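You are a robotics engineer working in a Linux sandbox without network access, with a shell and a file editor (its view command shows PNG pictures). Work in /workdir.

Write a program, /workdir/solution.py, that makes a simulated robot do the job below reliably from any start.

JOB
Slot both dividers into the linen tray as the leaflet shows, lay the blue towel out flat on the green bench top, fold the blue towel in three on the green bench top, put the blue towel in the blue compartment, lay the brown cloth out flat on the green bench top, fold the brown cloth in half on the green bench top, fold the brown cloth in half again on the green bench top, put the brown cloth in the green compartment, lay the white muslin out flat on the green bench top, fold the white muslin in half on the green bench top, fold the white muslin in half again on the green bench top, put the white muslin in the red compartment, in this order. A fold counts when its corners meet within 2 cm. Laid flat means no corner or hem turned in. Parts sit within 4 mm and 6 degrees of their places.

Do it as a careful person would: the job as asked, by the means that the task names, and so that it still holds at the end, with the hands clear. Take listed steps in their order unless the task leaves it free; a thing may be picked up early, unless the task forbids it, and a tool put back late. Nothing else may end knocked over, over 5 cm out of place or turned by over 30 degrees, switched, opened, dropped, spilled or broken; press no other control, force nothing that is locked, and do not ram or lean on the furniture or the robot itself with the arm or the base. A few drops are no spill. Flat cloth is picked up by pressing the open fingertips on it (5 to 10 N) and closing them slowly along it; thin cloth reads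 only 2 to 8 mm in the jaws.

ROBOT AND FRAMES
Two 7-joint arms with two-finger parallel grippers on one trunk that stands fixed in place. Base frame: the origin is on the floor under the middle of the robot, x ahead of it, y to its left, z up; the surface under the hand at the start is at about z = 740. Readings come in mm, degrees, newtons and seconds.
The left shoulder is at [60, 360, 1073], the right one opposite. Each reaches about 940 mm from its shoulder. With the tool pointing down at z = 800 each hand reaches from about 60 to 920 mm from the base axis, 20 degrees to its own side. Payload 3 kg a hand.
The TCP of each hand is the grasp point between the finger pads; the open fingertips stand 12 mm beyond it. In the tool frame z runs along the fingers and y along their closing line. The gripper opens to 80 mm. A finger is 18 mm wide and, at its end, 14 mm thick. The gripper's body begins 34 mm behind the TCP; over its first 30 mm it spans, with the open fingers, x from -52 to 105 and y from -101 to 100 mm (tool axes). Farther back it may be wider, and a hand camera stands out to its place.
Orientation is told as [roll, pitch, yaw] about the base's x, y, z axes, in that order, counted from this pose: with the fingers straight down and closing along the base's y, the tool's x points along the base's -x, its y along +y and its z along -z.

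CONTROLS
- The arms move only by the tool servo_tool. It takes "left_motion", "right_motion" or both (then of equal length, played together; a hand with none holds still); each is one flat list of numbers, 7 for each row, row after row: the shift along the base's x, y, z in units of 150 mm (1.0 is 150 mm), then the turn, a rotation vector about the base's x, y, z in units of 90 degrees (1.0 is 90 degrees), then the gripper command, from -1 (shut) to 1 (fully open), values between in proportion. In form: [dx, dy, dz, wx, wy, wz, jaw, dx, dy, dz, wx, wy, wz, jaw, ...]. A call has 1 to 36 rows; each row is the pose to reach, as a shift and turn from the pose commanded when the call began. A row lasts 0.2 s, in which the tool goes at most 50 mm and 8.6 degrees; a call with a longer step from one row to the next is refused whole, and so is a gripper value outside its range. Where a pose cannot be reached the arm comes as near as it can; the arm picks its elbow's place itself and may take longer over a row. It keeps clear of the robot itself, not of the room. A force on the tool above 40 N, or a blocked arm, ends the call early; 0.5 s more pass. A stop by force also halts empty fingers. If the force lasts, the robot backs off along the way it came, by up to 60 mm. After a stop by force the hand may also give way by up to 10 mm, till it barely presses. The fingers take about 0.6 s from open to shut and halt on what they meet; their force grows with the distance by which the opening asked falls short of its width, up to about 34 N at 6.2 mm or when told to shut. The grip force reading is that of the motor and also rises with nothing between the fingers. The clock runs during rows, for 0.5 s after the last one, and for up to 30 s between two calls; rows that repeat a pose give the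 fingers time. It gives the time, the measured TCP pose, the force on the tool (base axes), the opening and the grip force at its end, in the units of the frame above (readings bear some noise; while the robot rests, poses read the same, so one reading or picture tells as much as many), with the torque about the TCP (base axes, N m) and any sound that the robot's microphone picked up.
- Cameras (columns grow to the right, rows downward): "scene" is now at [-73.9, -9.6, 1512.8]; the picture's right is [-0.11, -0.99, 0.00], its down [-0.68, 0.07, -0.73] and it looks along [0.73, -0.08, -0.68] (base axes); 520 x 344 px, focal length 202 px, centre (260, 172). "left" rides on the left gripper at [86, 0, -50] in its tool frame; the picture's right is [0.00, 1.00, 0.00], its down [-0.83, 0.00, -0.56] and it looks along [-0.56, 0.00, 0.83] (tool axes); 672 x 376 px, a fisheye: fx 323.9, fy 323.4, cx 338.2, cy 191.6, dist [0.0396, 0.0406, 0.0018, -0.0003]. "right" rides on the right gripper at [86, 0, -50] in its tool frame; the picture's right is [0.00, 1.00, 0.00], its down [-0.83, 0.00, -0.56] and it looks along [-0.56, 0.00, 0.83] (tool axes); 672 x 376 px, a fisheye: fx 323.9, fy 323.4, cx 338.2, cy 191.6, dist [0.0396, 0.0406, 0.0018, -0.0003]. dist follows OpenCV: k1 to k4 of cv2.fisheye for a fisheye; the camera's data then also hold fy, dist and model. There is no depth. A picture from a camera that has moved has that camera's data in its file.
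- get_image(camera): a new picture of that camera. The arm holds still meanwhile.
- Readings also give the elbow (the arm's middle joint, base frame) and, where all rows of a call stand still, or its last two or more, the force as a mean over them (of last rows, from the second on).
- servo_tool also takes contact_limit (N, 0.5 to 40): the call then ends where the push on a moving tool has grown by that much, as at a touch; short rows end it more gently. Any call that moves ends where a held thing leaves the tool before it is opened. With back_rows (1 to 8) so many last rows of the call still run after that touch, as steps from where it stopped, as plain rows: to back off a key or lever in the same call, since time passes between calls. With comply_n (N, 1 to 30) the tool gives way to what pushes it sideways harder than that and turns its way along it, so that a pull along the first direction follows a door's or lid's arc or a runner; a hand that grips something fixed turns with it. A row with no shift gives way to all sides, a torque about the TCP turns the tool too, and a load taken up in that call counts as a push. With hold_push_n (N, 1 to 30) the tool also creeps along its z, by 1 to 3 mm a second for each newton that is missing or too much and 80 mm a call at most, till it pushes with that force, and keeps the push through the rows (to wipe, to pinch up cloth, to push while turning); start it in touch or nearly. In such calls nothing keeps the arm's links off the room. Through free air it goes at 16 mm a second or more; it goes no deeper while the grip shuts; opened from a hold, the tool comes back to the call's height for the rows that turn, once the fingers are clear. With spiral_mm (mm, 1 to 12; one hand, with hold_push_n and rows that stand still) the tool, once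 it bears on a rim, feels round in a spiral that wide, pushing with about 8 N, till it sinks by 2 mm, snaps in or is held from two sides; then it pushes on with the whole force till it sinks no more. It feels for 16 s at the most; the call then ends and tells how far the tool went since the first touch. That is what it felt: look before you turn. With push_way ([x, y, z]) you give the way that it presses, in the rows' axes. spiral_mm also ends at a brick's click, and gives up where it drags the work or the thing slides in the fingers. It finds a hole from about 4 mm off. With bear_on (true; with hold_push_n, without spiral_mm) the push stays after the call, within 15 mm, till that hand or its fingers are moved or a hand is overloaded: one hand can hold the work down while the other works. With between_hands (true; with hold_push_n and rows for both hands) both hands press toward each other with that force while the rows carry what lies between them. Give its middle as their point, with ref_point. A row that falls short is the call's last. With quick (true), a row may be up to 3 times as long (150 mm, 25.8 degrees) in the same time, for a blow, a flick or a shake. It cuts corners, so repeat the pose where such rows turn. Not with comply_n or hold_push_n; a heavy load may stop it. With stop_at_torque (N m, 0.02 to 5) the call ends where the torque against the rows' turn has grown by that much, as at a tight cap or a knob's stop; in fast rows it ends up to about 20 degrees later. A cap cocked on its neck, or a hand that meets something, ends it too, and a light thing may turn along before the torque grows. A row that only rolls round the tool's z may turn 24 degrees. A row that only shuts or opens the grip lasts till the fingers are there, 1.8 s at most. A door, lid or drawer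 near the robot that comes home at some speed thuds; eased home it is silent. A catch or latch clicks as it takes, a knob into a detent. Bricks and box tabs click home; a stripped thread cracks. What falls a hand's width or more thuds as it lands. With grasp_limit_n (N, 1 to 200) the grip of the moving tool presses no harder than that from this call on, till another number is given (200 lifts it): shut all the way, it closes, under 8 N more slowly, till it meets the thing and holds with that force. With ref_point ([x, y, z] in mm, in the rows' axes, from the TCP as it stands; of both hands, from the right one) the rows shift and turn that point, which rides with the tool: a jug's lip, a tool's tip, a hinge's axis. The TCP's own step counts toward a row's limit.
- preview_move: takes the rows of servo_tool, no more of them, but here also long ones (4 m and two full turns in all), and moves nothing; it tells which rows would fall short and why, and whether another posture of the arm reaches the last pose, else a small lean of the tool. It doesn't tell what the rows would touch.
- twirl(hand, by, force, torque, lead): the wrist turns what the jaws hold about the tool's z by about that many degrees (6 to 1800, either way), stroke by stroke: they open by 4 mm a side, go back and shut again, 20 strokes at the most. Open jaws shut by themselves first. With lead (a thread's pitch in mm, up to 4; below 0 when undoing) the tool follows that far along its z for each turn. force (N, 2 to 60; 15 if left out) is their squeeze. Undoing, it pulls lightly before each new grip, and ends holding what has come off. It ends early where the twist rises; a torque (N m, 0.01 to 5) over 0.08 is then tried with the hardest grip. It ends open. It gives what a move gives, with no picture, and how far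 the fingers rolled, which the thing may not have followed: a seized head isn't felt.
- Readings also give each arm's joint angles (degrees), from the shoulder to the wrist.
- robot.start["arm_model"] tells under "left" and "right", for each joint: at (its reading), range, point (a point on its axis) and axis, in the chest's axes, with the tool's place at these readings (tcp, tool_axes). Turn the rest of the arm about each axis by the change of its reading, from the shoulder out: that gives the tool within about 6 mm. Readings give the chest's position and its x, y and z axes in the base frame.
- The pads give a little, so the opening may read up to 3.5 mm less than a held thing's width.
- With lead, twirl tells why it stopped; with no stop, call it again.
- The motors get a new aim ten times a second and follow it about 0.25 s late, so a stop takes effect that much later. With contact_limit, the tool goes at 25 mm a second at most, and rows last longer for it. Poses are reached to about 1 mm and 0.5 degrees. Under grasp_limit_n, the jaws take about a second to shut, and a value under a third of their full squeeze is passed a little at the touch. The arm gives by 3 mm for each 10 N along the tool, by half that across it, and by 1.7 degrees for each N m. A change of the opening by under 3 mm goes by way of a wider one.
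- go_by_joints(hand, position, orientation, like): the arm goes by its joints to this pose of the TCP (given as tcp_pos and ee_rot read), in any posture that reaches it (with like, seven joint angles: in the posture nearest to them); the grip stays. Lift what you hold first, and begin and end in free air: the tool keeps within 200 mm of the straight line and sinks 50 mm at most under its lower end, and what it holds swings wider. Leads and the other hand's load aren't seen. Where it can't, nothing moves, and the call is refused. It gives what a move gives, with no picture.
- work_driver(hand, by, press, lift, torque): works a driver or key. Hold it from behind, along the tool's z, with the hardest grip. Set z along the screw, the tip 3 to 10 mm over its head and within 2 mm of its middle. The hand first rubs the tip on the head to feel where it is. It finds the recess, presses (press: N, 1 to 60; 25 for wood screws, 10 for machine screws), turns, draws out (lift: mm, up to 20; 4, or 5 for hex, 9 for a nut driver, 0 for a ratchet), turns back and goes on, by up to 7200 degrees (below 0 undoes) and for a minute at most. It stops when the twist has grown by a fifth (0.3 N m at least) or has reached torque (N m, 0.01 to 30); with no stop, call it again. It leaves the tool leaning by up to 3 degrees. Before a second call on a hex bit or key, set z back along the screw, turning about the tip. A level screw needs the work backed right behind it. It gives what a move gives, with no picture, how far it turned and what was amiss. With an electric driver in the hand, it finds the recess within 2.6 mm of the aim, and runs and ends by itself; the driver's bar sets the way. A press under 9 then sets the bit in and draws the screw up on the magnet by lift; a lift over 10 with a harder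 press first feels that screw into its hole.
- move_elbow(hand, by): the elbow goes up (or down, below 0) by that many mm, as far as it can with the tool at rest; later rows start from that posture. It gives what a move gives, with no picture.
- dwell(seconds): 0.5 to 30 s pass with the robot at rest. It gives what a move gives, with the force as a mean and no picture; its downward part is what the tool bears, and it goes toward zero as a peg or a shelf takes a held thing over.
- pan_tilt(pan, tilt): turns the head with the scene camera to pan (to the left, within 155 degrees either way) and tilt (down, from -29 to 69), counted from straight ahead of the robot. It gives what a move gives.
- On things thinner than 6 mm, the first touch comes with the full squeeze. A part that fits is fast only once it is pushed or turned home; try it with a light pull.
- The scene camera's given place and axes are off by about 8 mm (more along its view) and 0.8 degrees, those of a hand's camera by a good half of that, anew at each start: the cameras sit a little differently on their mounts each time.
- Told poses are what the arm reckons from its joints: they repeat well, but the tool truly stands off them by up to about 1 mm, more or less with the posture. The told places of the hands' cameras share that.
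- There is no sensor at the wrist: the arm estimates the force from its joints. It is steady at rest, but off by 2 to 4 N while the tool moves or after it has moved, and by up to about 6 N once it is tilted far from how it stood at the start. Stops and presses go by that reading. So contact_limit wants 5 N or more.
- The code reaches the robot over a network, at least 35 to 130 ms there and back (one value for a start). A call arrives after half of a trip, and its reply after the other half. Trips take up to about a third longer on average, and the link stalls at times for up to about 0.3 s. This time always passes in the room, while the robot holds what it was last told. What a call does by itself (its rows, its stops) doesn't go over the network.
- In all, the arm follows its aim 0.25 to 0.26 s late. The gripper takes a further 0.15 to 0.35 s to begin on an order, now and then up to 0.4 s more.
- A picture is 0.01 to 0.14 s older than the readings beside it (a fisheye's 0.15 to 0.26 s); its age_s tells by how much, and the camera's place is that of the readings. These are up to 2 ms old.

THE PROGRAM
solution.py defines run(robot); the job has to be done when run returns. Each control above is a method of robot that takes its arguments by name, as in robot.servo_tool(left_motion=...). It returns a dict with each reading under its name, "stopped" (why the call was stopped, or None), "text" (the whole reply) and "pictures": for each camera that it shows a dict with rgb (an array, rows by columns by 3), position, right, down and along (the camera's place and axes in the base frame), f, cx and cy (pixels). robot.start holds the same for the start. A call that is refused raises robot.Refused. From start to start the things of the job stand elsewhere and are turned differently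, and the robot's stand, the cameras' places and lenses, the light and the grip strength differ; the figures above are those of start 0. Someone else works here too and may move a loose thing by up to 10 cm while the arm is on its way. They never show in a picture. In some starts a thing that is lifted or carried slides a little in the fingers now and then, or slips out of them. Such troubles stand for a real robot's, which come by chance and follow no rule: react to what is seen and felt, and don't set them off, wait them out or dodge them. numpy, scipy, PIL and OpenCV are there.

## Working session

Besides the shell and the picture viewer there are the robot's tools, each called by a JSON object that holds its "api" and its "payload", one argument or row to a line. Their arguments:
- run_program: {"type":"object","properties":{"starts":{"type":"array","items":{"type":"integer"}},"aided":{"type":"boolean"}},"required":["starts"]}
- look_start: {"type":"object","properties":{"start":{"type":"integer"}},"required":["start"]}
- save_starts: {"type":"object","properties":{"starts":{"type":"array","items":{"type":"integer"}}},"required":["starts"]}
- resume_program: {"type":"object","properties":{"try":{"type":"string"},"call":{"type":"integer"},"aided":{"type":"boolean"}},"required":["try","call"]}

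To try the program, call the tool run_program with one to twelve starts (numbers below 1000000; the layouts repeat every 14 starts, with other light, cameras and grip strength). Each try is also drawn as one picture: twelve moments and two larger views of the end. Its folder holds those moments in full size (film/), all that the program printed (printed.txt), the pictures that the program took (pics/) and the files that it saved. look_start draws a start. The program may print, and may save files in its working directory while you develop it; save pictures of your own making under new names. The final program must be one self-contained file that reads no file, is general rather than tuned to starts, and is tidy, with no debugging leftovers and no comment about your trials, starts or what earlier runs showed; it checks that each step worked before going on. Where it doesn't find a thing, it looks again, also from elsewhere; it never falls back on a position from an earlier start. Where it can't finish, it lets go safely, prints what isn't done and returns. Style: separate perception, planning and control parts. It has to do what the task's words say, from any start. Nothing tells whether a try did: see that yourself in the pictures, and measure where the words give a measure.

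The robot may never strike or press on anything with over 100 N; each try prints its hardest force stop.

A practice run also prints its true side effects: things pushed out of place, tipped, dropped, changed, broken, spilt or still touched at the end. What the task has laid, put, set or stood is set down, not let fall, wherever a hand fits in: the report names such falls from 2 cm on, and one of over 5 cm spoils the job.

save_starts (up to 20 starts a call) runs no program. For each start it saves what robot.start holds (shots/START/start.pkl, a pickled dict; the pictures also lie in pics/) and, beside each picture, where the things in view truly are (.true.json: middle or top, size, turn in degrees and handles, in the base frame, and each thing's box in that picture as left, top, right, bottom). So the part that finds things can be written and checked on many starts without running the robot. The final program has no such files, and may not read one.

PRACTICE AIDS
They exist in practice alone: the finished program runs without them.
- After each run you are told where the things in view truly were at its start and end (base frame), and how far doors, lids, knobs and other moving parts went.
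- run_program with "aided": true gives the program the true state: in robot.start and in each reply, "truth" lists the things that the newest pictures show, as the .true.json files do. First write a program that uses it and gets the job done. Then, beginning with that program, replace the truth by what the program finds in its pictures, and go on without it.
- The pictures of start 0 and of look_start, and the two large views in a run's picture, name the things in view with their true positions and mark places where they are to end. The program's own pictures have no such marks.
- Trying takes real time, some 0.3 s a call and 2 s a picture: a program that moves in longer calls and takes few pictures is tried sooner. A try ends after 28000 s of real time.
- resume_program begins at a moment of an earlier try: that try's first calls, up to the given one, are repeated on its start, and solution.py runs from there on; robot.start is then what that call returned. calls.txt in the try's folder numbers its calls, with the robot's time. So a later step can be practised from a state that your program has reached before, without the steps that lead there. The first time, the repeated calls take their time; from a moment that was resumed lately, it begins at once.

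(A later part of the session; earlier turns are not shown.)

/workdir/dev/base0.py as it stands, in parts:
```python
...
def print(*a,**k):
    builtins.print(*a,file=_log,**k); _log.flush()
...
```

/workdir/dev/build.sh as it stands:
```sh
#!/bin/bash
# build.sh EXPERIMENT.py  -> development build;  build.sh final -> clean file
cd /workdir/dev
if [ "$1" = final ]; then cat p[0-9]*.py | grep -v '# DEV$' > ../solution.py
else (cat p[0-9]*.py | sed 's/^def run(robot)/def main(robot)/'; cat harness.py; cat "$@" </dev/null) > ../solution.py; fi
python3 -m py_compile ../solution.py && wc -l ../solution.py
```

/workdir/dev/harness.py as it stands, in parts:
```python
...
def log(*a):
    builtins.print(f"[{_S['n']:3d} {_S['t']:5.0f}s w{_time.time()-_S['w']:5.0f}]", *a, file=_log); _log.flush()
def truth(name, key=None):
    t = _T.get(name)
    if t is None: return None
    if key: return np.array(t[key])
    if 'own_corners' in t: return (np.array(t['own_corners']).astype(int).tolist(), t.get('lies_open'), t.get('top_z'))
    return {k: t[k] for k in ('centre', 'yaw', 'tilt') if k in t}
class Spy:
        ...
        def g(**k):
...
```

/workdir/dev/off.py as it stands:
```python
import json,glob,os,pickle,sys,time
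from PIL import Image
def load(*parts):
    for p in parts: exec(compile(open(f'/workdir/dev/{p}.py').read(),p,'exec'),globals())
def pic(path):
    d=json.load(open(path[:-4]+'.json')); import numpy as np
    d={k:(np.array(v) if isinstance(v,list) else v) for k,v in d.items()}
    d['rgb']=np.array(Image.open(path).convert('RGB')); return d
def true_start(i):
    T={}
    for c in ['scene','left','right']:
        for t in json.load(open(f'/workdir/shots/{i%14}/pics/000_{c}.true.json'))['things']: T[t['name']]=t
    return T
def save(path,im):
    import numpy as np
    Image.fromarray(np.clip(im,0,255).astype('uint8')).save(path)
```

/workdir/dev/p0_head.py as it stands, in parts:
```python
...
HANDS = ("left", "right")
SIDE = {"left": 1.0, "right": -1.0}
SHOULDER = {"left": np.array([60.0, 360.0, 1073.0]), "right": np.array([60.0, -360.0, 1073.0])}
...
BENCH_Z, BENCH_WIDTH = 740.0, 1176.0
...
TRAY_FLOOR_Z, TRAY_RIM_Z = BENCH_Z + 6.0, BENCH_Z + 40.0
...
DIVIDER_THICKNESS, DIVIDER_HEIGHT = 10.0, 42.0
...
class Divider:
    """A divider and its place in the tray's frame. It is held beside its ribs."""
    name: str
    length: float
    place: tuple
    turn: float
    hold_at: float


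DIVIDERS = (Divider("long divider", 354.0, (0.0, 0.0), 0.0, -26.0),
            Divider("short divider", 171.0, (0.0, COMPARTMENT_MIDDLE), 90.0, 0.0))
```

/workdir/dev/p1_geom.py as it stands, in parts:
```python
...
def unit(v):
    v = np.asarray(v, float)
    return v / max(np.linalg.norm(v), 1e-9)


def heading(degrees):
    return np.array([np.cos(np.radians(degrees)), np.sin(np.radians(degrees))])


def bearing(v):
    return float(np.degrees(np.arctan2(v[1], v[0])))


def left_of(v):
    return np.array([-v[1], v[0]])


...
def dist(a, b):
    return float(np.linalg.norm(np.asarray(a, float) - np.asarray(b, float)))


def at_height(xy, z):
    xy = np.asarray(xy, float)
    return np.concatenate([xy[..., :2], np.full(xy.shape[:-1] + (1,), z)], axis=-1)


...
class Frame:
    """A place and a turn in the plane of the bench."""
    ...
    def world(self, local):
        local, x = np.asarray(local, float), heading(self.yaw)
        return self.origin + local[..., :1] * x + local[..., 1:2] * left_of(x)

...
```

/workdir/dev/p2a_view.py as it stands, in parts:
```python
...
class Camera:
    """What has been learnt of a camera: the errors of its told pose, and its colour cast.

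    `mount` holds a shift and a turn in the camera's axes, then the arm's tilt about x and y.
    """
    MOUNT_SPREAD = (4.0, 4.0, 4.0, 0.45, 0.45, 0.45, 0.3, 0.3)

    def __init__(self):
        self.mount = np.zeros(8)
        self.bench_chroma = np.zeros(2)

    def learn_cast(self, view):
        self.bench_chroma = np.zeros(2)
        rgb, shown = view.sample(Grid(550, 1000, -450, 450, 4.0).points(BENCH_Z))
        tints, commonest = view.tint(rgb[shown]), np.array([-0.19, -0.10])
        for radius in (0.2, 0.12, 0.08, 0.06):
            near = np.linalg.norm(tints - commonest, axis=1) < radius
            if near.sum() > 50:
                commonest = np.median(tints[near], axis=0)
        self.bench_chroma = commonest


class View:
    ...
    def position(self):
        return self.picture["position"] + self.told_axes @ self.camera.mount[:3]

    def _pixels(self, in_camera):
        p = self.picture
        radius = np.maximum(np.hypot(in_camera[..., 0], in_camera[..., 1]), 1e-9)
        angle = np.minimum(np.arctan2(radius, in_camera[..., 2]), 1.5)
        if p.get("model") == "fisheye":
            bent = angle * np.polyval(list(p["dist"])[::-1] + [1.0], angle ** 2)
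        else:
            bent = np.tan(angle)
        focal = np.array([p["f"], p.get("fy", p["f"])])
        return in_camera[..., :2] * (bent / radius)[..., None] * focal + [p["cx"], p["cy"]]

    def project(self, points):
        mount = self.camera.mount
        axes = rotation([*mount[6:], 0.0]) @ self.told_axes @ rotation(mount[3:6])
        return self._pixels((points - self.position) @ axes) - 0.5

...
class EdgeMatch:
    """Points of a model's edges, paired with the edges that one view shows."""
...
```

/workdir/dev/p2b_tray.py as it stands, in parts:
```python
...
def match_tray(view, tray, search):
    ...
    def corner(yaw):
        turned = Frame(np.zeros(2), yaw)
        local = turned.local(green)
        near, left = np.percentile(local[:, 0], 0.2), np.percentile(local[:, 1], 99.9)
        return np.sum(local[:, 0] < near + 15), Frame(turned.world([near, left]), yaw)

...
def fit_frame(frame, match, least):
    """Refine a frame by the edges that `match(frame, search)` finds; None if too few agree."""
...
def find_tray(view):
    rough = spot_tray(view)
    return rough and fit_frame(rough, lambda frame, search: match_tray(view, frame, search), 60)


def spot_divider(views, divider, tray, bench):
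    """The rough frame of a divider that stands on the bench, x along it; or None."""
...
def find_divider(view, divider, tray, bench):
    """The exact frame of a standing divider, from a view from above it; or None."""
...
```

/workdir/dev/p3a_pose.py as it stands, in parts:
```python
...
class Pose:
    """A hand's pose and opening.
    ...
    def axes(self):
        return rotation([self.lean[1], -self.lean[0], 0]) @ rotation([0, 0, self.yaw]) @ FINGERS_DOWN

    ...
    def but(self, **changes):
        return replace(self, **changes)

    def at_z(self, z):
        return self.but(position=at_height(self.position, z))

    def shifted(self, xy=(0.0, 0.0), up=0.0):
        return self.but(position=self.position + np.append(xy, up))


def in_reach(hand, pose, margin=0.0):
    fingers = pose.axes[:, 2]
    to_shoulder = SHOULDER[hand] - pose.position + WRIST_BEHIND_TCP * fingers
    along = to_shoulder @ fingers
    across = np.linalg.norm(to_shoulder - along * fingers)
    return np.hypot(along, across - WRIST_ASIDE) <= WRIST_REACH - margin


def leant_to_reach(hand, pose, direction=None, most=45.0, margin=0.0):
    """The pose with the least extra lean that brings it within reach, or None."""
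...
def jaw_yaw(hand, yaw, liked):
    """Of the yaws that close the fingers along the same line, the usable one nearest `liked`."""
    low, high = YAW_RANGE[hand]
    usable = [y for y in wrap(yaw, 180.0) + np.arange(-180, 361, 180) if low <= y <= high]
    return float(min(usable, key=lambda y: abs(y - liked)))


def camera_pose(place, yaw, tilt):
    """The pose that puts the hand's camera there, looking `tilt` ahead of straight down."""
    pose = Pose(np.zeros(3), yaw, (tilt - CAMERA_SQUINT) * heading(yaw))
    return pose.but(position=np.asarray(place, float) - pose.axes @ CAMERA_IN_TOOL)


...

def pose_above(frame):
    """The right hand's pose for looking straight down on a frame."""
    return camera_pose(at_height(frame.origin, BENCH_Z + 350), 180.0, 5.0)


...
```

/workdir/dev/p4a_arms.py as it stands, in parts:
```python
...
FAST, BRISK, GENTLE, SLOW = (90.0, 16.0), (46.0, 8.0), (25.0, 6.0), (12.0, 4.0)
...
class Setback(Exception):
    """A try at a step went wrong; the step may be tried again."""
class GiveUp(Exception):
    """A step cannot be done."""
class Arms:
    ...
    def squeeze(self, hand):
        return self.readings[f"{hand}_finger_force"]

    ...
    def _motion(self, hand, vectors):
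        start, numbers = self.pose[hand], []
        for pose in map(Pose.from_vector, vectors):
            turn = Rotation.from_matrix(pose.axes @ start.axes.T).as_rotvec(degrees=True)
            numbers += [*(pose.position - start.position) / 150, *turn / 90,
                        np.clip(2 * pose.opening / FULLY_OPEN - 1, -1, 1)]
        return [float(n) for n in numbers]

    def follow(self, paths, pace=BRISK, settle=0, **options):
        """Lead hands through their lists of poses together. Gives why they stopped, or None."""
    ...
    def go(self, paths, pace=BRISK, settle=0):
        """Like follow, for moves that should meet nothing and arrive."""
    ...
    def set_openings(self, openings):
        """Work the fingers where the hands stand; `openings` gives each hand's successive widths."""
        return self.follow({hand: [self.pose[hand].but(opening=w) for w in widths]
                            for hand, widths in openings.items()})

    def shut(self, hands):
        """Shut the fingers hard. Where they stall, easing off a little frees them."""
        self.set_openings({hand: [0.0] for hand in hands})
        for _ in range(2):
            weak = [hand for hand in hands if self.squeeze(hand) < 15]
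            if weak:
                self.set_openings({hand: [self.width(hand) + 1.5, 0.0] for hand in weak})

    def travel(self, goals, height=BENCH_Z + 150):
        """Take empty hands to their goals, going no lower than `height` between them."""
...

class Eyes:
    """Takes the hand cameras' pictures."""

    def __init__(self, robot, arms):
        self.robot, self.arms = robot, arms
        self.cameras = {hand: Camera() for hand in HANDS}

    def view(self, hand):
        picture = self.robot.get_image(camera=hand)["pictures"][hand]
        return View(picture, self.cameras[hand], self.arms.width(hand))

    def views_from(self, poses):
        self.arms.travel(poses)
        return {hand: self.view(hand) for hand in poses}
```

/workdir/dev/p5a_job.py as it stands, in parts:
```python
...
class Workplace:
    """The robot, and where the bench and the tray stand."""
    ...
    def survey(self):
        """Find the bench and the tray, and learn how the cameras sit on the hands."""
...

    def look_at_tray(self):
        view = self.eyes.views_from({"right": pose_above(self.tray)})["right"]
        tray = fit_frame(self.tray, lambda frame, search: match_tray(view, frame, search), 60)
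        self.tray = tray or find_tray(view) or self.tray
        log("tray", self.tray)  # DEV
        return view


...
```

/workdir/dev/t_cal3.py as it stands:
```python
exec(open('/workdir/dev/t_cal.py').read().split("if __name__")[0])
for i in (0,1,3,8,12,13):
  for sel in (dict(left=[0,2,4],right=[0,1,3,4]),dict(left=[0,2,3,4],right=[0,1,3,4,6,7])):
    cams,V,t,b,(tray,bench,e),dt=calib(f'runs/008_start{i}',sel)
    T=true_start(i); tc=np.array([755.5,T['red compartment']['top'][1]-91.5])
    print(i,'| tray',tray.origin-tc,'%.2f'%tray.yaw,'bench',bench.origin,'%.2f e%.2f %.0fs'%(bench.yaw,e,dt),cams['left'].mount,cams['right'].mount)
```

```bash
cd /workdir; cp dev/p2a_view.py /tmp/p2a.bak; python3 - <<'EOF'
s=open('dev/p2a_view.py').read()
s=s.replace('''then the arm's tilt about x and y.
''','''the arm's tilt about x and y,
    and the errors of the picture's centre (pixels) and of its scale (per cent).
''').replace("0.3, 0.3)","0.3, 0.3, 2.0, 2.0, 0.4)").replace("np.zeros(8)","np.zeros(len(self.MOUNT_SPREAD))").replace("[*mount[6:], 0.0]","[*mount[6:8], 0.0]")
s=s.replace('''        focal = np.array([p["f"], p.get("fy", p["f"])])
        return in_camera[..., :2] * (bent / radius)[..., None] * focal + [p["cx"], p["cy"]]
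''','''        focal = np.array([p["f"], p.get("fy", p["f"])]) * (1 + self.camera.mount[10] / 100)
        centre = self.camera.mount[8:10] + [p["cx"], p["cy"]]
        return in_camera[..., :2] * (bent / radius)[..., None] * focal + centre
''')
open('dev/p2a_view.py','w').write(s)
EOF
python3 dev/t_cal3.py
```

```text
0 | tray [0.98 0.44] -0.11 bench [540.73 395.05] -0.02 e0.14 1s [-2.49  1.84  1.11 -0.17  0.19 -0.1   0.32 -0.04 -2.3  -0.5  -0.17] [ 4.23  4.38 -0.27 -0.12 -0.68 -0.02  0.05 -0.03 -2.95 -0.25 -0.23]
0 | tray [0.85 0.75] -0.12 bench [539.79 393.86] 0.05 e0.16 1s [-0.88  2.   -0.74 -0.48  0.23 -0.26  0.25  0.02 -1.3   1.64  0.23] [ 4.81  3.76  0.95 -0.02 -0.12  0.03  0.11 -0.01  0.75 -1.3  -0.48]
1 | tray [0.24 0.97] 0.06 bench [539.13 496.44] 0.03 e0.13 1s [-1.04 -3.3  -1.26 -0.23 -0.48 -0.53  0.43 -0.04 -1.65 -1.06 -0.07] [ 4.1  -1.67 -1.8  -0.74 -0.44  0.21  0.   -0.06 -5.02  1.45 -0.32]
1 | tray [0.08 0.87] -0.03 bench [539.66 496.33] 0.00 e0.13 1s [-0.98 -3.36 -1.4  -0.22 -0.44 -0.48  0.42 -0.1  -1.18 -1.1  -0.03] [ 4.5  -2.11 -2.45 -0.76 -0.1   0.29  0.01 -0.05 -2.68  1.23 -0.14]
3 | tray [ 1.53 -0.08] -0.04 bench [541.24 393.26] -0.00 e0.11 1s [ 1.45  5.49  8.07  0.62 -0.01  0.01  0.04 -0.21 -0.8  -1.12 -1.11] [ 2.27 -4.66 -7.87 -0.65 -0.62  0.17 -0.04 -0.   -1.74  1.22  0.13]
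3 | tray [ 1.46 -0.42] -0.17 bench [541.67 391.87] -0.01 e0.14 1s [ 3.3   6.55  3.32  0.4   0.12 -0.03 -0.09 -0.37  1.18  1.31 -0.23] [ 3.52 -6.08 -8.1  -0.58  0.05  0.27 -0.05  0.01  3.13 -0.23  0.23]
8 | tray [ 1.68 -2.21] 0.03 bench [541.61 392.06] -0.03 e0.15 1s [-1.67 -3.65  4.01  0.59  0.08 -0.05 -0.16 -0.23  0.23 -0.49 -0.99] [-4.34 -3.55  4.29 -0.24 -0.71 -0.17  0.16 -0.12 -3.81 -1.45 -0.02]
8 | tray [ 1.5  -2.26] -0.07 bench [541.66 391.04] -0.02 e0.16 1s [-0.47 -2.35 -1.03  0.48  0.07 -0.03 -0.27 -0.36  0.98  1.28 -0.09] [-3.42 -4.29  4.31 -0.31 -0.11 -0.06  0.18 -0.1   0.45 -1.62  0.01]
12 | tray [ 2.08 -0.19] -0.06 bench [541.19 343.38] 0.03 e0.12 1s [-5.65  0.6  23.06  0.4   0.13  0.23 -0.02 -0.17 -0.96 -2.89 -1.63] [ 2.32  0.18 -0.68 -0.28 -0.05  0.28  0.   -0.03 -0.18  0.31 -0.02]
12 | tray [ 2.16 -0.24] -0.04 bench [541.22 342.47] 0.02 e0.13 1s [-2.25  0.43 14.45 -0.2  -0.1   0.09 -0.11 -0.35 -0.07  1.13 -0.05] [ 2.03  0.59 -1.37 -0.36 -0.23  0.25 -0.01 -0.04 -1.45  1.09  0.12]
13 | tray [ 0.13 -2.02] -0.01 bench [539.87 393.41] -0.02 e0.15 1s [ 3.09 -2.84 -3.29 -0.28  0.13 -0.07 -0.13  0.04  1.37 -1.05  0.1 ] [-5.51 -6.22 15.03  0.09 -0.61  0.25 -0.04  0.14 -3.63  0.37 -0.43]
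13 | tray [ 0.2  -1.68] -0.03 bench [539.61 394.48] 0.01 e0.16 1s [ 2.22 -1.75 -0.7  -0.18  0.19 -0.09 -0.07  0.07  0.98 -1.05 -0.48] [-5.43 -6.24 15.27  0.09 -0.31  0.3   0.    0.13 -1.8   0.34 -0.48]
```

```bash
cd /workdir/dev; cp /tmp/p2a.bak p2a_view.py; python3 - <<'EOF'
s=open('p2b_tray.py').read()
s+='''

def sits_in_slots(view, divider, tray):
    """Whether the divider's top edge stands where it should, seen from the red compartment's side."""
    frame = Frame(tray.world(divider.place), tray.yaw + divider.turn)
    beyond = "green patch" if divider.turn else "blue patch"
    for side in (-1, 1):
        local = np.stack([side * np.linspace(0.15, 0.33, 10) * divider.length,
                          np.full(10, -DIVIDER_THICKNESS / 2)], axis=1)
        match = EdgeMatch(view, frame, TRAY_FLOOR_Z + DIVIDER_HEIGHT, local,
                          np.tile([0.0, -1.0], (10, 1)), "wood", beyond, 4.0)
        if len(match.local) < 6:
            return False
    return True
'''
open('p2b_tray.py','w').write(s)
s=open('p3a_pose.py').read()
s=s[:s.index('def pose_above')]+'''def pose_above(xy, height, divider):
    """The right hand's pose for looking straight down, the picture's width along a divider."""
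    return camera_pose(at_height(xy, BENCH_Z + height), 90.0 + divider.turn, 5.0)


def pose_beside(tray):
    """The right hand's pose for looking into the tray from over the red compartment's corner."""
    return camera_pose(at_height(tray.world((-130, 160)), BENCH_Z + 330), tray.yaw - 30, 30.0)


def divider_grasp(divider, frame):
    """The right hand's pose for taking a standing divider; it leans where the divider is far."""
    yaw = jaw_yaw("right", frame.yaw, 180.0 - divider.turn)
    xy = frame.origin + divider.hold_at * heading(yaw)
    upright = Pose(at_height(xy, BENCH_Z + 31), yaw, opening=42.0)
    if in_reach("right", upright):
        return upright
    return leant_to_reach("right", upright.shifted(up=3), most=32.5)


def divider_seat(divider, tray, grasp):
    """The pose in which the divider, held as in `grasp`, stands in its slots.

    The fingers turn the divider to their faces, so only a lean along its length has to be kept.
    """
    yaw = jaw_yaw("right", tray.yaw + divider.turn, grasp.yaw)
    closing = grasp.axes[:, 1]
    level = unit(np.cross(heading(grasp.yaw).tolist() + [0.0], closing))
    slant = np.degrees(np.arcsin(grasp.axes[:, 2] @ np.cross(closing, level)))
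    xy = tray.world(divider.place) + divider.hold_at * heading(yaw)
    return Pose(at_height(xy, grasp.position[2] + TRAY_FLOOR_Z - BENCH_Z), yaw, slant * heading(yaw), 0.0)
'''
open('p3a_pose.py','w').write(s)
EOF
python3 - <<'EOF'
exec(open('/workdir/dev/off.py').read()); load('p0_head','p1_geom','p2a_view','p2b_tray','p3a_pose')
for xy,yaw in (((917,-175),-62),((911,-213),55),((917,-207),-86),((872,-72),80),((897,-150),80)):
    f=Frame(np.array(xy,float),yaw); g=divider_grasp(DIVIDERS[1],f); s=divider_seat(DIVIDERS[1],Frame(np.array([755,-575.]),0),g)
    print(g.yaw,np.round(g.lean,1),np.linalg.norm(g.lean),'closing vs board',np.degrees(np.arcsin(g.axes[:2,1]@heading(yaw))).round(1),'seat',s.yaw,np.round(s.lean,1), 'fingers along board',np.degrees(np.arcsin(g.axes[:2,2]@heading(g.yaw))).round(1))
EOF
```

```text
118.0 [31.8  6.9] 32.5 closing vs board 2.4 seat 90.0 [-0.  -8.4] fingers along board -8.4
55.0 [24.6  4.3] 25.0 closing vs board 2.7 seat 90.0 [ 0.  17.3] fingers along board 17.3
94.0 [27.1  4.8] 27.500000000000004 closing vs board -0.7 seat 90.0 [0.  2.8] fingers along board 2.8
80.0 [23.6  8.4] 25.000000000000004 closing vs board 2.3 seat 90.0 [ 0. 12.] fingers along board 12.0
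80.0 [24.2  6.1] 25.0 closing vs board 2.0 seat 90.0 [0.  9.9] fingers along board 9.9
```

```bash
cd /workdir/dev; python3 - <<'EOF'
s=open('p3a_pose.py').read()
s=s[:s.index('def divider_grasp')]+'''def divider_grasp(divider, frame):
    """The right hand's pose for taking a standing divider, or None.

    Where the divider is far, the hand leans across it; the fingers then tip it to their faces.
    """
    yaw = jaw_yaw("right", frame.yaw, 180.0 - divider.turn)
    across = left_of(heading(yaw))
    across *= np.sign(across @ (frame.origin - SHOULDER["right"][:2]))
    grasps = []
    for offset in divider.holds:
        upright = Pose(at_height(frame.origin + offset * heading(yaw), BENCH_Z + 33), yaw, opening=42.0)
        grasps.append(leant_to_reach("right", upright, across, most=32.5))
    return min(filter(None, grasps), key=lambda grasp: np.linalg.norm(grasp.lean), default=None)


def divider_seat(divider, frame, grasp, tray):
    """The pose in which the divider, taken from `frame` by `grasp`, stands in its slots."""
    yaw = jaw_yaw("right", tray.yaw + divider.turn, grasp.yaw)
    xy = tray.world(divider.place) + (grasp.xy - frame.origin) @ heading(grasp.yaw) * heading(yaw)
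    return Pose(at_height(xy, grasp.position[2] + TRAY_FLOOR_Z - BENCH_Z), yaw, opening=0.0)
'''
open('p3a_pose.py','w').write(s)
s=open('p0_head.py').read()
s=s.replace('"""A divider and its place in the tray\'s frame. It is held beside its ribs."""','"""A divider, its place in the tray\'s frame, and where along it the fingers may hold it."""').replace("hold_at: float","holds: tuple").replace("0.0, -26.0)","0.0, (28.0, -28.0))").replace("90.0, 0.0))","90.0, (0, 25, -25, 45, -45)))")
open('p0_head.py','w').write(s)
s=open('p5a_job.py').read()
s=s[:s.index('    def look_at_tray')]+'''    def view_from(self, pose):
        return self.eyes.views_from({"right": pose})["right"]

    def look_at_tray(self, pose):
        """Bring the tray's frame up to date, and give the view."""
        view = self.view_from(pose)
        tray = fit_frame(self.tray, lambda frame, search: match_tray(view, frame, search), 60)
        if tray is None:
            wide = self.view_from(camera_pose(at_height(self.tray.origin, BENCH_Z + 430), 180.0, 5.0))
            self.tray = find_tray(wide) or self.tray
            view = self.view_from(pose)
            tray = fit_frame(self.tray, lambda frame, search: match_tray(view, frame, search), 30)
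        self.tray = tray or self.tray
        log("tray", self.tray, truth("linen tray"))  # DEV
        return view


def persist(step, tries, recover):
    """Run a step till it meets no setback."""
    for _ in range(tries):
        try:
            return step()
        except Setback as setback:
            last = setback
            log("SETBACK", setback)  # DEV
            recover()
    raise GiveUp(str(last))


class DividerWork:
    """Takes one divider from the bench and slots it into the tray."""

    def __init__(self, place, divider):
        self.place, self.arms, self.divider = place, place.arms, divider

    def run(self):
        persist(self.try_once, 5, self.arms.let_go)

    def try_once(self):
        place, divider = self.place, self.divider
        rough = self.search()
        place.look_at_tray(pose_above(place.tray.world(divider.place), 240, divider))
        view = place.view_from(pose_above(rough.origin, 240, divider))
        frame = find_divider(view, divider, place.tray, place.bench)
        log("fine", frame, truth(self.divider.name))  # DEV
        if frame is None:
            raise Setback(f"the {divider.name} is no longer where it was")
        grasp = self.take(frame)
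        self.insert(frame, grasp)
        if not sits_in_slots(place.look_at_tray(pose_beside(place.tray)), divider, place.tray):
            raise Setback(f"the {divider.name} does not sit in its slots")
        log("SEATED", truth(divider.name))  # DEV

    def search(self):
        place = self.place
        for local in ((30 + self.divider.turn, 300), (100, 500), (-50, 330), (100, 700)):
            view = place.view_from(pose_above(place.tray.world(local), 380, self.divider))
            rough = spot_divider([view], self.divider, place.tray, place.bench)
            log("rough", rough)  # DEV
            if rough:
                return rough
        raise Setback(f"the {self.divider.name} is not to be seen standing on the bench")

    def take(self, frame):
        grasp = divider_grasp(self.divider, frame)
        if grasp is None:
            raise GiveUp(f"the {self.divider.name} is out of reach")
        above = grasp.but(position=grasp.position - 50 * grasp.axes[:, 2])
        self.arms.travel({"right": above}, BENCH_Z + 100)
        if self.arms.follow({"right": [grasp]}, GENTLE, settle=1, contact_limit=15):
            raise Setback(f"the fingers came down on something beside the {self.divider.name}")
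        self.arms.shut(["right"])
        if not 6 < self.arms.width("right") < 13:
            raise Setback(f"the fingers missed the {self.divider.name}")
        return grasp.but(opening=0.0)

    def insert(self, frame, grasp):
        arms = self.arms
        seat = divider_seat(self.divider, frame, grasp, self.place.tray)
        clear = seat.position[2] + TRAY_RIM_Z - TRAY_FLOOR_Z + 26
        lifted = grasp.but(position=grasp.position - 20 * grasp.axes[:, 2]).at_z(clear)
        arms.go({"right": [lifted, seat.at_z(clear)]}, settle=1)
        arms.go({"right": [seat.at_z(clear - 10)]}, GENTLE, settle=1)

        def short():
            return arms.pose["right"].position[2] > seat.position[2] + 11

        arms.follow({"right": [seat.shifted(up=-10)]}, SLOW, contact_limit=8)
        log("sunk", arms.pose["right"].position - seat.position)  # DEV
        for width in (4, 8):
            if short():
                arms.follow({"right": [arms.pose["right"]]}, settle=3, hold_push_n=12, spiral_mm=width)
                log("spiral", arms.pose["right"].position - seat.position)  # DEV
        if short():
            self.put_back(grasp, clear)
            raise Setback(f"the {self.divider.name} did not find its slots")
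        arms.set_openings({"right": [36.0]})
        arms.go({"right": [arms.pose["right"].shifted(up=60)]})

    def put_back(self, grasp, clear):
        arms = self.arms
        back = grasp.but(lean=(0.0, 0.0), position=grasp.position)
        back = leant_to_reach("right", back) or grasp
        arms.go({"right": [arms.pose["right"].at_z(clear), back.at_z(clear), back.shifted(up=20)]})
        arms.follow({"right": [back.shifted(up=-8)]}, SLOW, contact_limit=8)
'''
open('p5a_job.py','w').write(s)
s=open('p4a_arms.py').read()
s=s.replace('''

class Eyes:''','''
    def let_go(self):
        """Open the hands where they are and raise them."""
        low = {hand: pose for hand, pose in self.pose.items() if pose.position[2] < BENCH_Z + 140}
        self.follow({hand: [pose.shifted(up=3).but(opening=max(pose.opening, 40.0))] * 2
                     for hand, pose in self.pose.items()})
        if low:
            self.follow({hand: [self.pose[hand].at_z(BENCH_Z + 150)] for hand in low})


class Eyes:''')
open('p4a_arms.py','w').write(s)
EOF
cat > e_lib.py <<'EOF'
TOUCH=BENCH_Z+12
def over(p):
    return p.eyes.views_from({h:camera_pose((640,150*SIDE[h],1220),0,18) for h in HANDS})
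def scene(p,name,tag=''):
    p.eyes.robot.get_image(camera='scene'); log(tag,name,truth(name)); return truth(name,'own_corners')
def pinch(p,grips,push=7,above=4):
    a=p.arms
    a.travel({h:g.at_z(BENCH_Z+75) for h,g in grips.items()},BENCH_Z+120)
    a.go({h:[g.at_z(TOUCH+above+0.1*np.linalg.norm(g.lean))] for h,g in grips.items()},GENTLE)
    a.follow({h:[a.pose[h]] for h in grips},settle=2,hold_push_n=push,push_way=[0,0,-1])
    a.shut(list(grips))
    log('pinch',{h:(a.width(h),a.squeeze(h),a.pose[h].position) for h in grips})
    return all(a.width(h)>0.8 for h in grips)
def release(p,hands,op=36):
    a=p.arms
    a.set_openings({h:[op] for h in hands})
    a.go({h:[a.pose[h].shifted(up=70)] for h in hands})
def grip_at(h,xy,yaw,liked,op=32):
    y=jaw_yaw(h,yaw,liked); g=Pose(at_height(xy,TOUCH),y,opening=op)
    d=heading(y); d=d*np.sign(d@(g.xy-SHOULDER[h][:2]))
    r=leant_to_reach(h,g,d,30)
    if r is None:
        y=jaw_yaw(h,bearing(g.xy-SHOULDER[h][:2]),liked); r=leant_to_reach(h,g.but(yaw=y),None,35)
    return r
def both(x,y,sep,z,yaw,lean=0.0):
    out={}
    for h in HANDS:
        q=Pose(np.array([x,y+SIDE[h]*sep/2,z],float),yaw[h],(lean,0.0),0.0)
        out[h]=leant_to_reach(h,q,None,55) or q
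    return out
def path(*steps): return {h:[s[h] for s in steps] for h in steps[0]}
def lay(p,width,length,xend,y=0.0):
    a=p.arms; yaw={'left':-45.0,'right':45.0}
    zt=BENCH_Z+length+50
    sep0=min(dist(a.pose['left'].xy,a.pose['right'].xy),width-60); sep0=max(sep0,width-60)
    a.go(path({h:leant_to_reach(h,a.pose[h].at_z(BENCH_Z+110)) for h in HANDS},both(560,y,sep0,zt,yaw),both(480,y,sep0,zt,yaw)))
    st=a.follow(path(both(480,y,width+10,zt,yaw)),SLOW,contact_limit=5)
    sep=dist(a.pose['left'].xy,a.pose['right'].xy); log('taut',sep,st,[a.width(h) for h in HANDS])
    sep-=8
    a.go(path(both(480,y,sep,BENCH_Z+70,yaw),both(540,y,sep,BENCH_Z+50,yaw),both(xend-60,y,sep,BENCH_Z+35,yaw)),(35,8))
    a.go(path(both(xend,y,sep,TOUCH+7,yaw)),GENTLE)
    release(p,HANDS)
def corner_pair(p,name,i,j):
    K=truth(name,'own_corners')[:,:2]; c=truth(name,'centre')[:2]
    if K[i][1]<K[j][1]: i,j=j,i
    g={}
    for h,k in zip(HANDS,(i,j)):
        d=unit(c-K[k]) if truth(name,'lies_open')<0.8 else unit(K[(k+2)%4]-K[k])
        g[h]=grip_at(h,K[k]+24*d,bearing(d),-45*SIDE[h])
    return g
EOF
cat > e_sq.py <<'EOF'
def main(robot):
    p=Workplace(robot); p.survey(); a=p.arms
    var=int(abs(robot.start['left_tcp_pos'][0]*10+robot.start['right_tcp_pos'][1]*10))%4
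    a.travel({"left":camera_pose((560,330,1150),0,20)})
    for d in DIVIDERS: DividerWork(p,d).run()
    over(p)
    c=truth('blue towel','centre')
    pinch(p,{'right':grip_at('right',c[:2],0,0,70)},above=12)
    t=p.tray.world((0,-91)); q=a.pose['right']
    a.go({'right':[q.at_z(1100),q.but(position=at_height(t+[-60,0],1100)),q.but(position=at_height(t+[0,0],820))]}); release(p,['right'],60)
    name='brown cloth'; over(p); log(truth(name))
    pair=(2,3)
    for k in range(3):
        ok=pinch(p,corner_pair(p,name,*pair))
        if ok: lay(p,265,265,805)
        else: release(p,HANDS)
        over(p); log('LAID',truth(name))
        K=truth(name,'own_corners'); pair=tuple(np.argsort(K[:,0])[:2])
        if truth(name,'lies_open')>0.93 and K[:,2].max()<746: break
    K=K[:,:2]; o=np.argsort(K[:,0]); N=K[o[:2]]; F=K[o[2:]]; N=N[np.argsort(-N[:,1])]; F=F[np.argsort(-F[:,1])]
    log('VAR',var,'sides',[round(dist(K[i],K[(i+1)%4])) for i in range(4)])
    def fold(grips,goals,endlean,hgt=0.33):
        if not pinch(p,grips): log('MISSED')
        scene(p,name,'pinched')
        P={}
        for h in grips:
            s=a.pose[h]; D=goals[h]-s.xy; L=np.linalg.norm(D); P[h]=[]
            for f in np.linspace(0,1,13)[1:]:
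                q=s.but(position=at_height(s.xy+D*(1-np.cos(np.pi*f))/2,TOUCH+12*f+hgt*L*np.sin(np.pi*f)),lean=np.array(s.lean)*(1-f)-unit(D)*endlean*f)
                P[h].append(leant_to_reach(h,q))
        a.go(P,(30,8)); scene(p,name,'down'); release(p,list(grips)); 
    u=unit(N.mean(0)-F.mean(0)); v=unit(F[0]-F[1])
    if var==3:
        g={'right':grip_at('right',F.mean(0)+27*u,bearing(v),90,30)}; goals={'right':N.mean(0)-18*u}
    else:
        g={h:grip_at(h,F[i]+27*u-SIDE[h]*20*v,bearing(v),90,30) for i,h in enumerate(HANDS)}
        goals={h:N[i]-18*u-SIDE[h]*20*v for i,h in enumerate(HANDS)}
    fold(g,goals,[0,30,15,25][var]); over(p); log('FOLD1',truth(name))
    K=truth(name,'own_corners')[:,:2]; o=np.argsort(-K[:,1]); Lc=K[o[:2]].mean(0); Rc=K[o[2:]].mean(0)
    w=unit(Rc-Lc); n=left_of(w); n=n*np.sign(n[0])
    op,ins,mid=[(30,27,62),(50,36,62),(44,22,62),(40,32,40)][var]
    fold({'right':grip_at('right',Lc+mid*n+ins*w,bearing(n),0,op)},{'right':Rc+mid*n-(ins-9)*w},[20,20,20,20][var]); over(p); log('FOLD2',truth(name))
    K=truth(name,'own_corners')[:,:2]; c=truth(name,'centre')[:2]
    g=[grip_at('right',c,0,0,70),grip_at('right',c,90,90,70),grip_at('right',K.mean(0)+38*unit(c-K.mean(0)),bearing(c-K.mean(0)),45,50),grip_at('right',c,45,45,80)][var]
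    pinch(p,{'right':g},push=10,above=14); q=a.pose['right']; scene(p,name,'pinched')
    a.go({'right':[q.shifted(up=130)]},GENTLE); scene(p,name,'lifted'); p.eyes.view('left'); 
    t=p.tray.world((91.5,91.5))+q.xy-c
    a.go({'right':[q.but(position=at_height(t,890)),q.but(position=at_height(t,TOUCH+18))]},(35,8)); scene(p,name,'in')
    release(p,['right'],50); p.view_from(pose_above(p.tray.world((60,60)),260,DIVIDERS[0])); log('STOWED',truth(name),p.tray.world((91.5,91.5)))
    # clearance probe
    a.travel(both(650,0,400,900,{'left':0.,'right':0.}))
    for yl,yr in ((0,0),(-45,45),(45,-45),(-80,90),(90,90),(90,-90),(135,45),(180,180)):
      for ang in (90,30):
        lo,hi=60,340
        for _ in range(5):
            m=(lo+hi)/2; d=heading(ang)*m/2
            G={h:[Pose(at_height(np.array([650,0])+SIDE[h]*np.array([0,200]),900),float(y),opening=32),Pose(at_height(np.array([650,0])+SIDE[h]*heading(ang)*200,790),float(y),opening=32),Pose(at_height(np.array([650,0])+SIDE[h]*d,790),float(y),opening=32)] for h,y in zip(HANDS,(yl,yr))}
            G={h:[x[0].but(yaw=x[0].yaw/2)]+x for h,x in G.items()}
            r=robot._r.preview_move(**{h+'_motion':a._motion(h,[x.vector for x in G[h]]) for h in HANDS})
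            if 'every row is in reach' in r['text']: hi=m
            else: lo=m; why=r['text']
        log('CLEAR',yl,yr,ang,hi,why[:260].replace('\n',' '))
EOF
./build.sh e_lib.py e_sq.py; cd ..; python3 - <<'EOF'
import pickle
for i in range(14):
    s=pickle.load(open(f'/workdir/shots/{i}/start.pkl','rb')); print(i,int(abs(s['left_tcp_pos'][0]*10+s['right_tcp_pos'][1]*10))%4,s['left_tcp_pos'],s['right_tcp_pos'],s['left_ee_rot'],end=' | ')
EOF
```

```text
1014 ../solution.py
0 2 [500.5, 125.8, 997.0] [556.0, -313.5, 999.5] [0.0, 0.0, 0.0] | 1 1 [649.6, 164.5, 1000.7] [511.7, -316.3, 982.3] [0.0, 0.0, 0.0] | 2 3 [479.3, 75.6, 1009.7] [404.2, -340.2, 1070.6] [0.0, 0.0, 0.0] | 3 3 [406.3, 58.1, 1051.4] [525.0, -394.8, 1043.4] [0.0, 0.0, 0.0] | 4 2 [554.2, 154.3, 1045.2] [499.8, -418.4, 1063.7] [-0.1, 0.1, 0.0] | 5 0 [605.7, 121.4, 1035.8] [418.2, -320.5, 1022.6] [0.0, 0.0, 0.1] | 6 0 [549.4, 37.2, 1001.3] [452.3, -315.4, 1060.7] [0.0, 0.0, 0.0] | 7 3 [477.4, 80.9, 1016.3] [304.3, -701.3, 1028.7] [0.1, 0.1, -0.1] | 8 2 [623.3, 107.9, 1078.8] [458.8, -360.7, 1039.7] [0.0, 0.0, 0.0] | 9 1 [582.6, 138.3, 1039.2] [604.2, -330.5, 1042.3] [0.0, 0.0, 0.0] | 10 0 [481.6, 61.6, 1020.2] [471.5, -300.4, 1063.3] [0.0, 0.0, 0.0] | 11 2 [532.2, 137.7, 1083.0] [554.6, -419.2, 985.6] [0.1, 0.0, 0.0] | 12 0 [480.0, 70.7, 989.9] [488.6, -364.0, 1050.4] [0.0, 0.0, 0.0] | 13 0 [406.4, 56.1, 1046.5] [571.4, -366.0, 1076.3] [0.1, 0.1, 0.0] | 
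```

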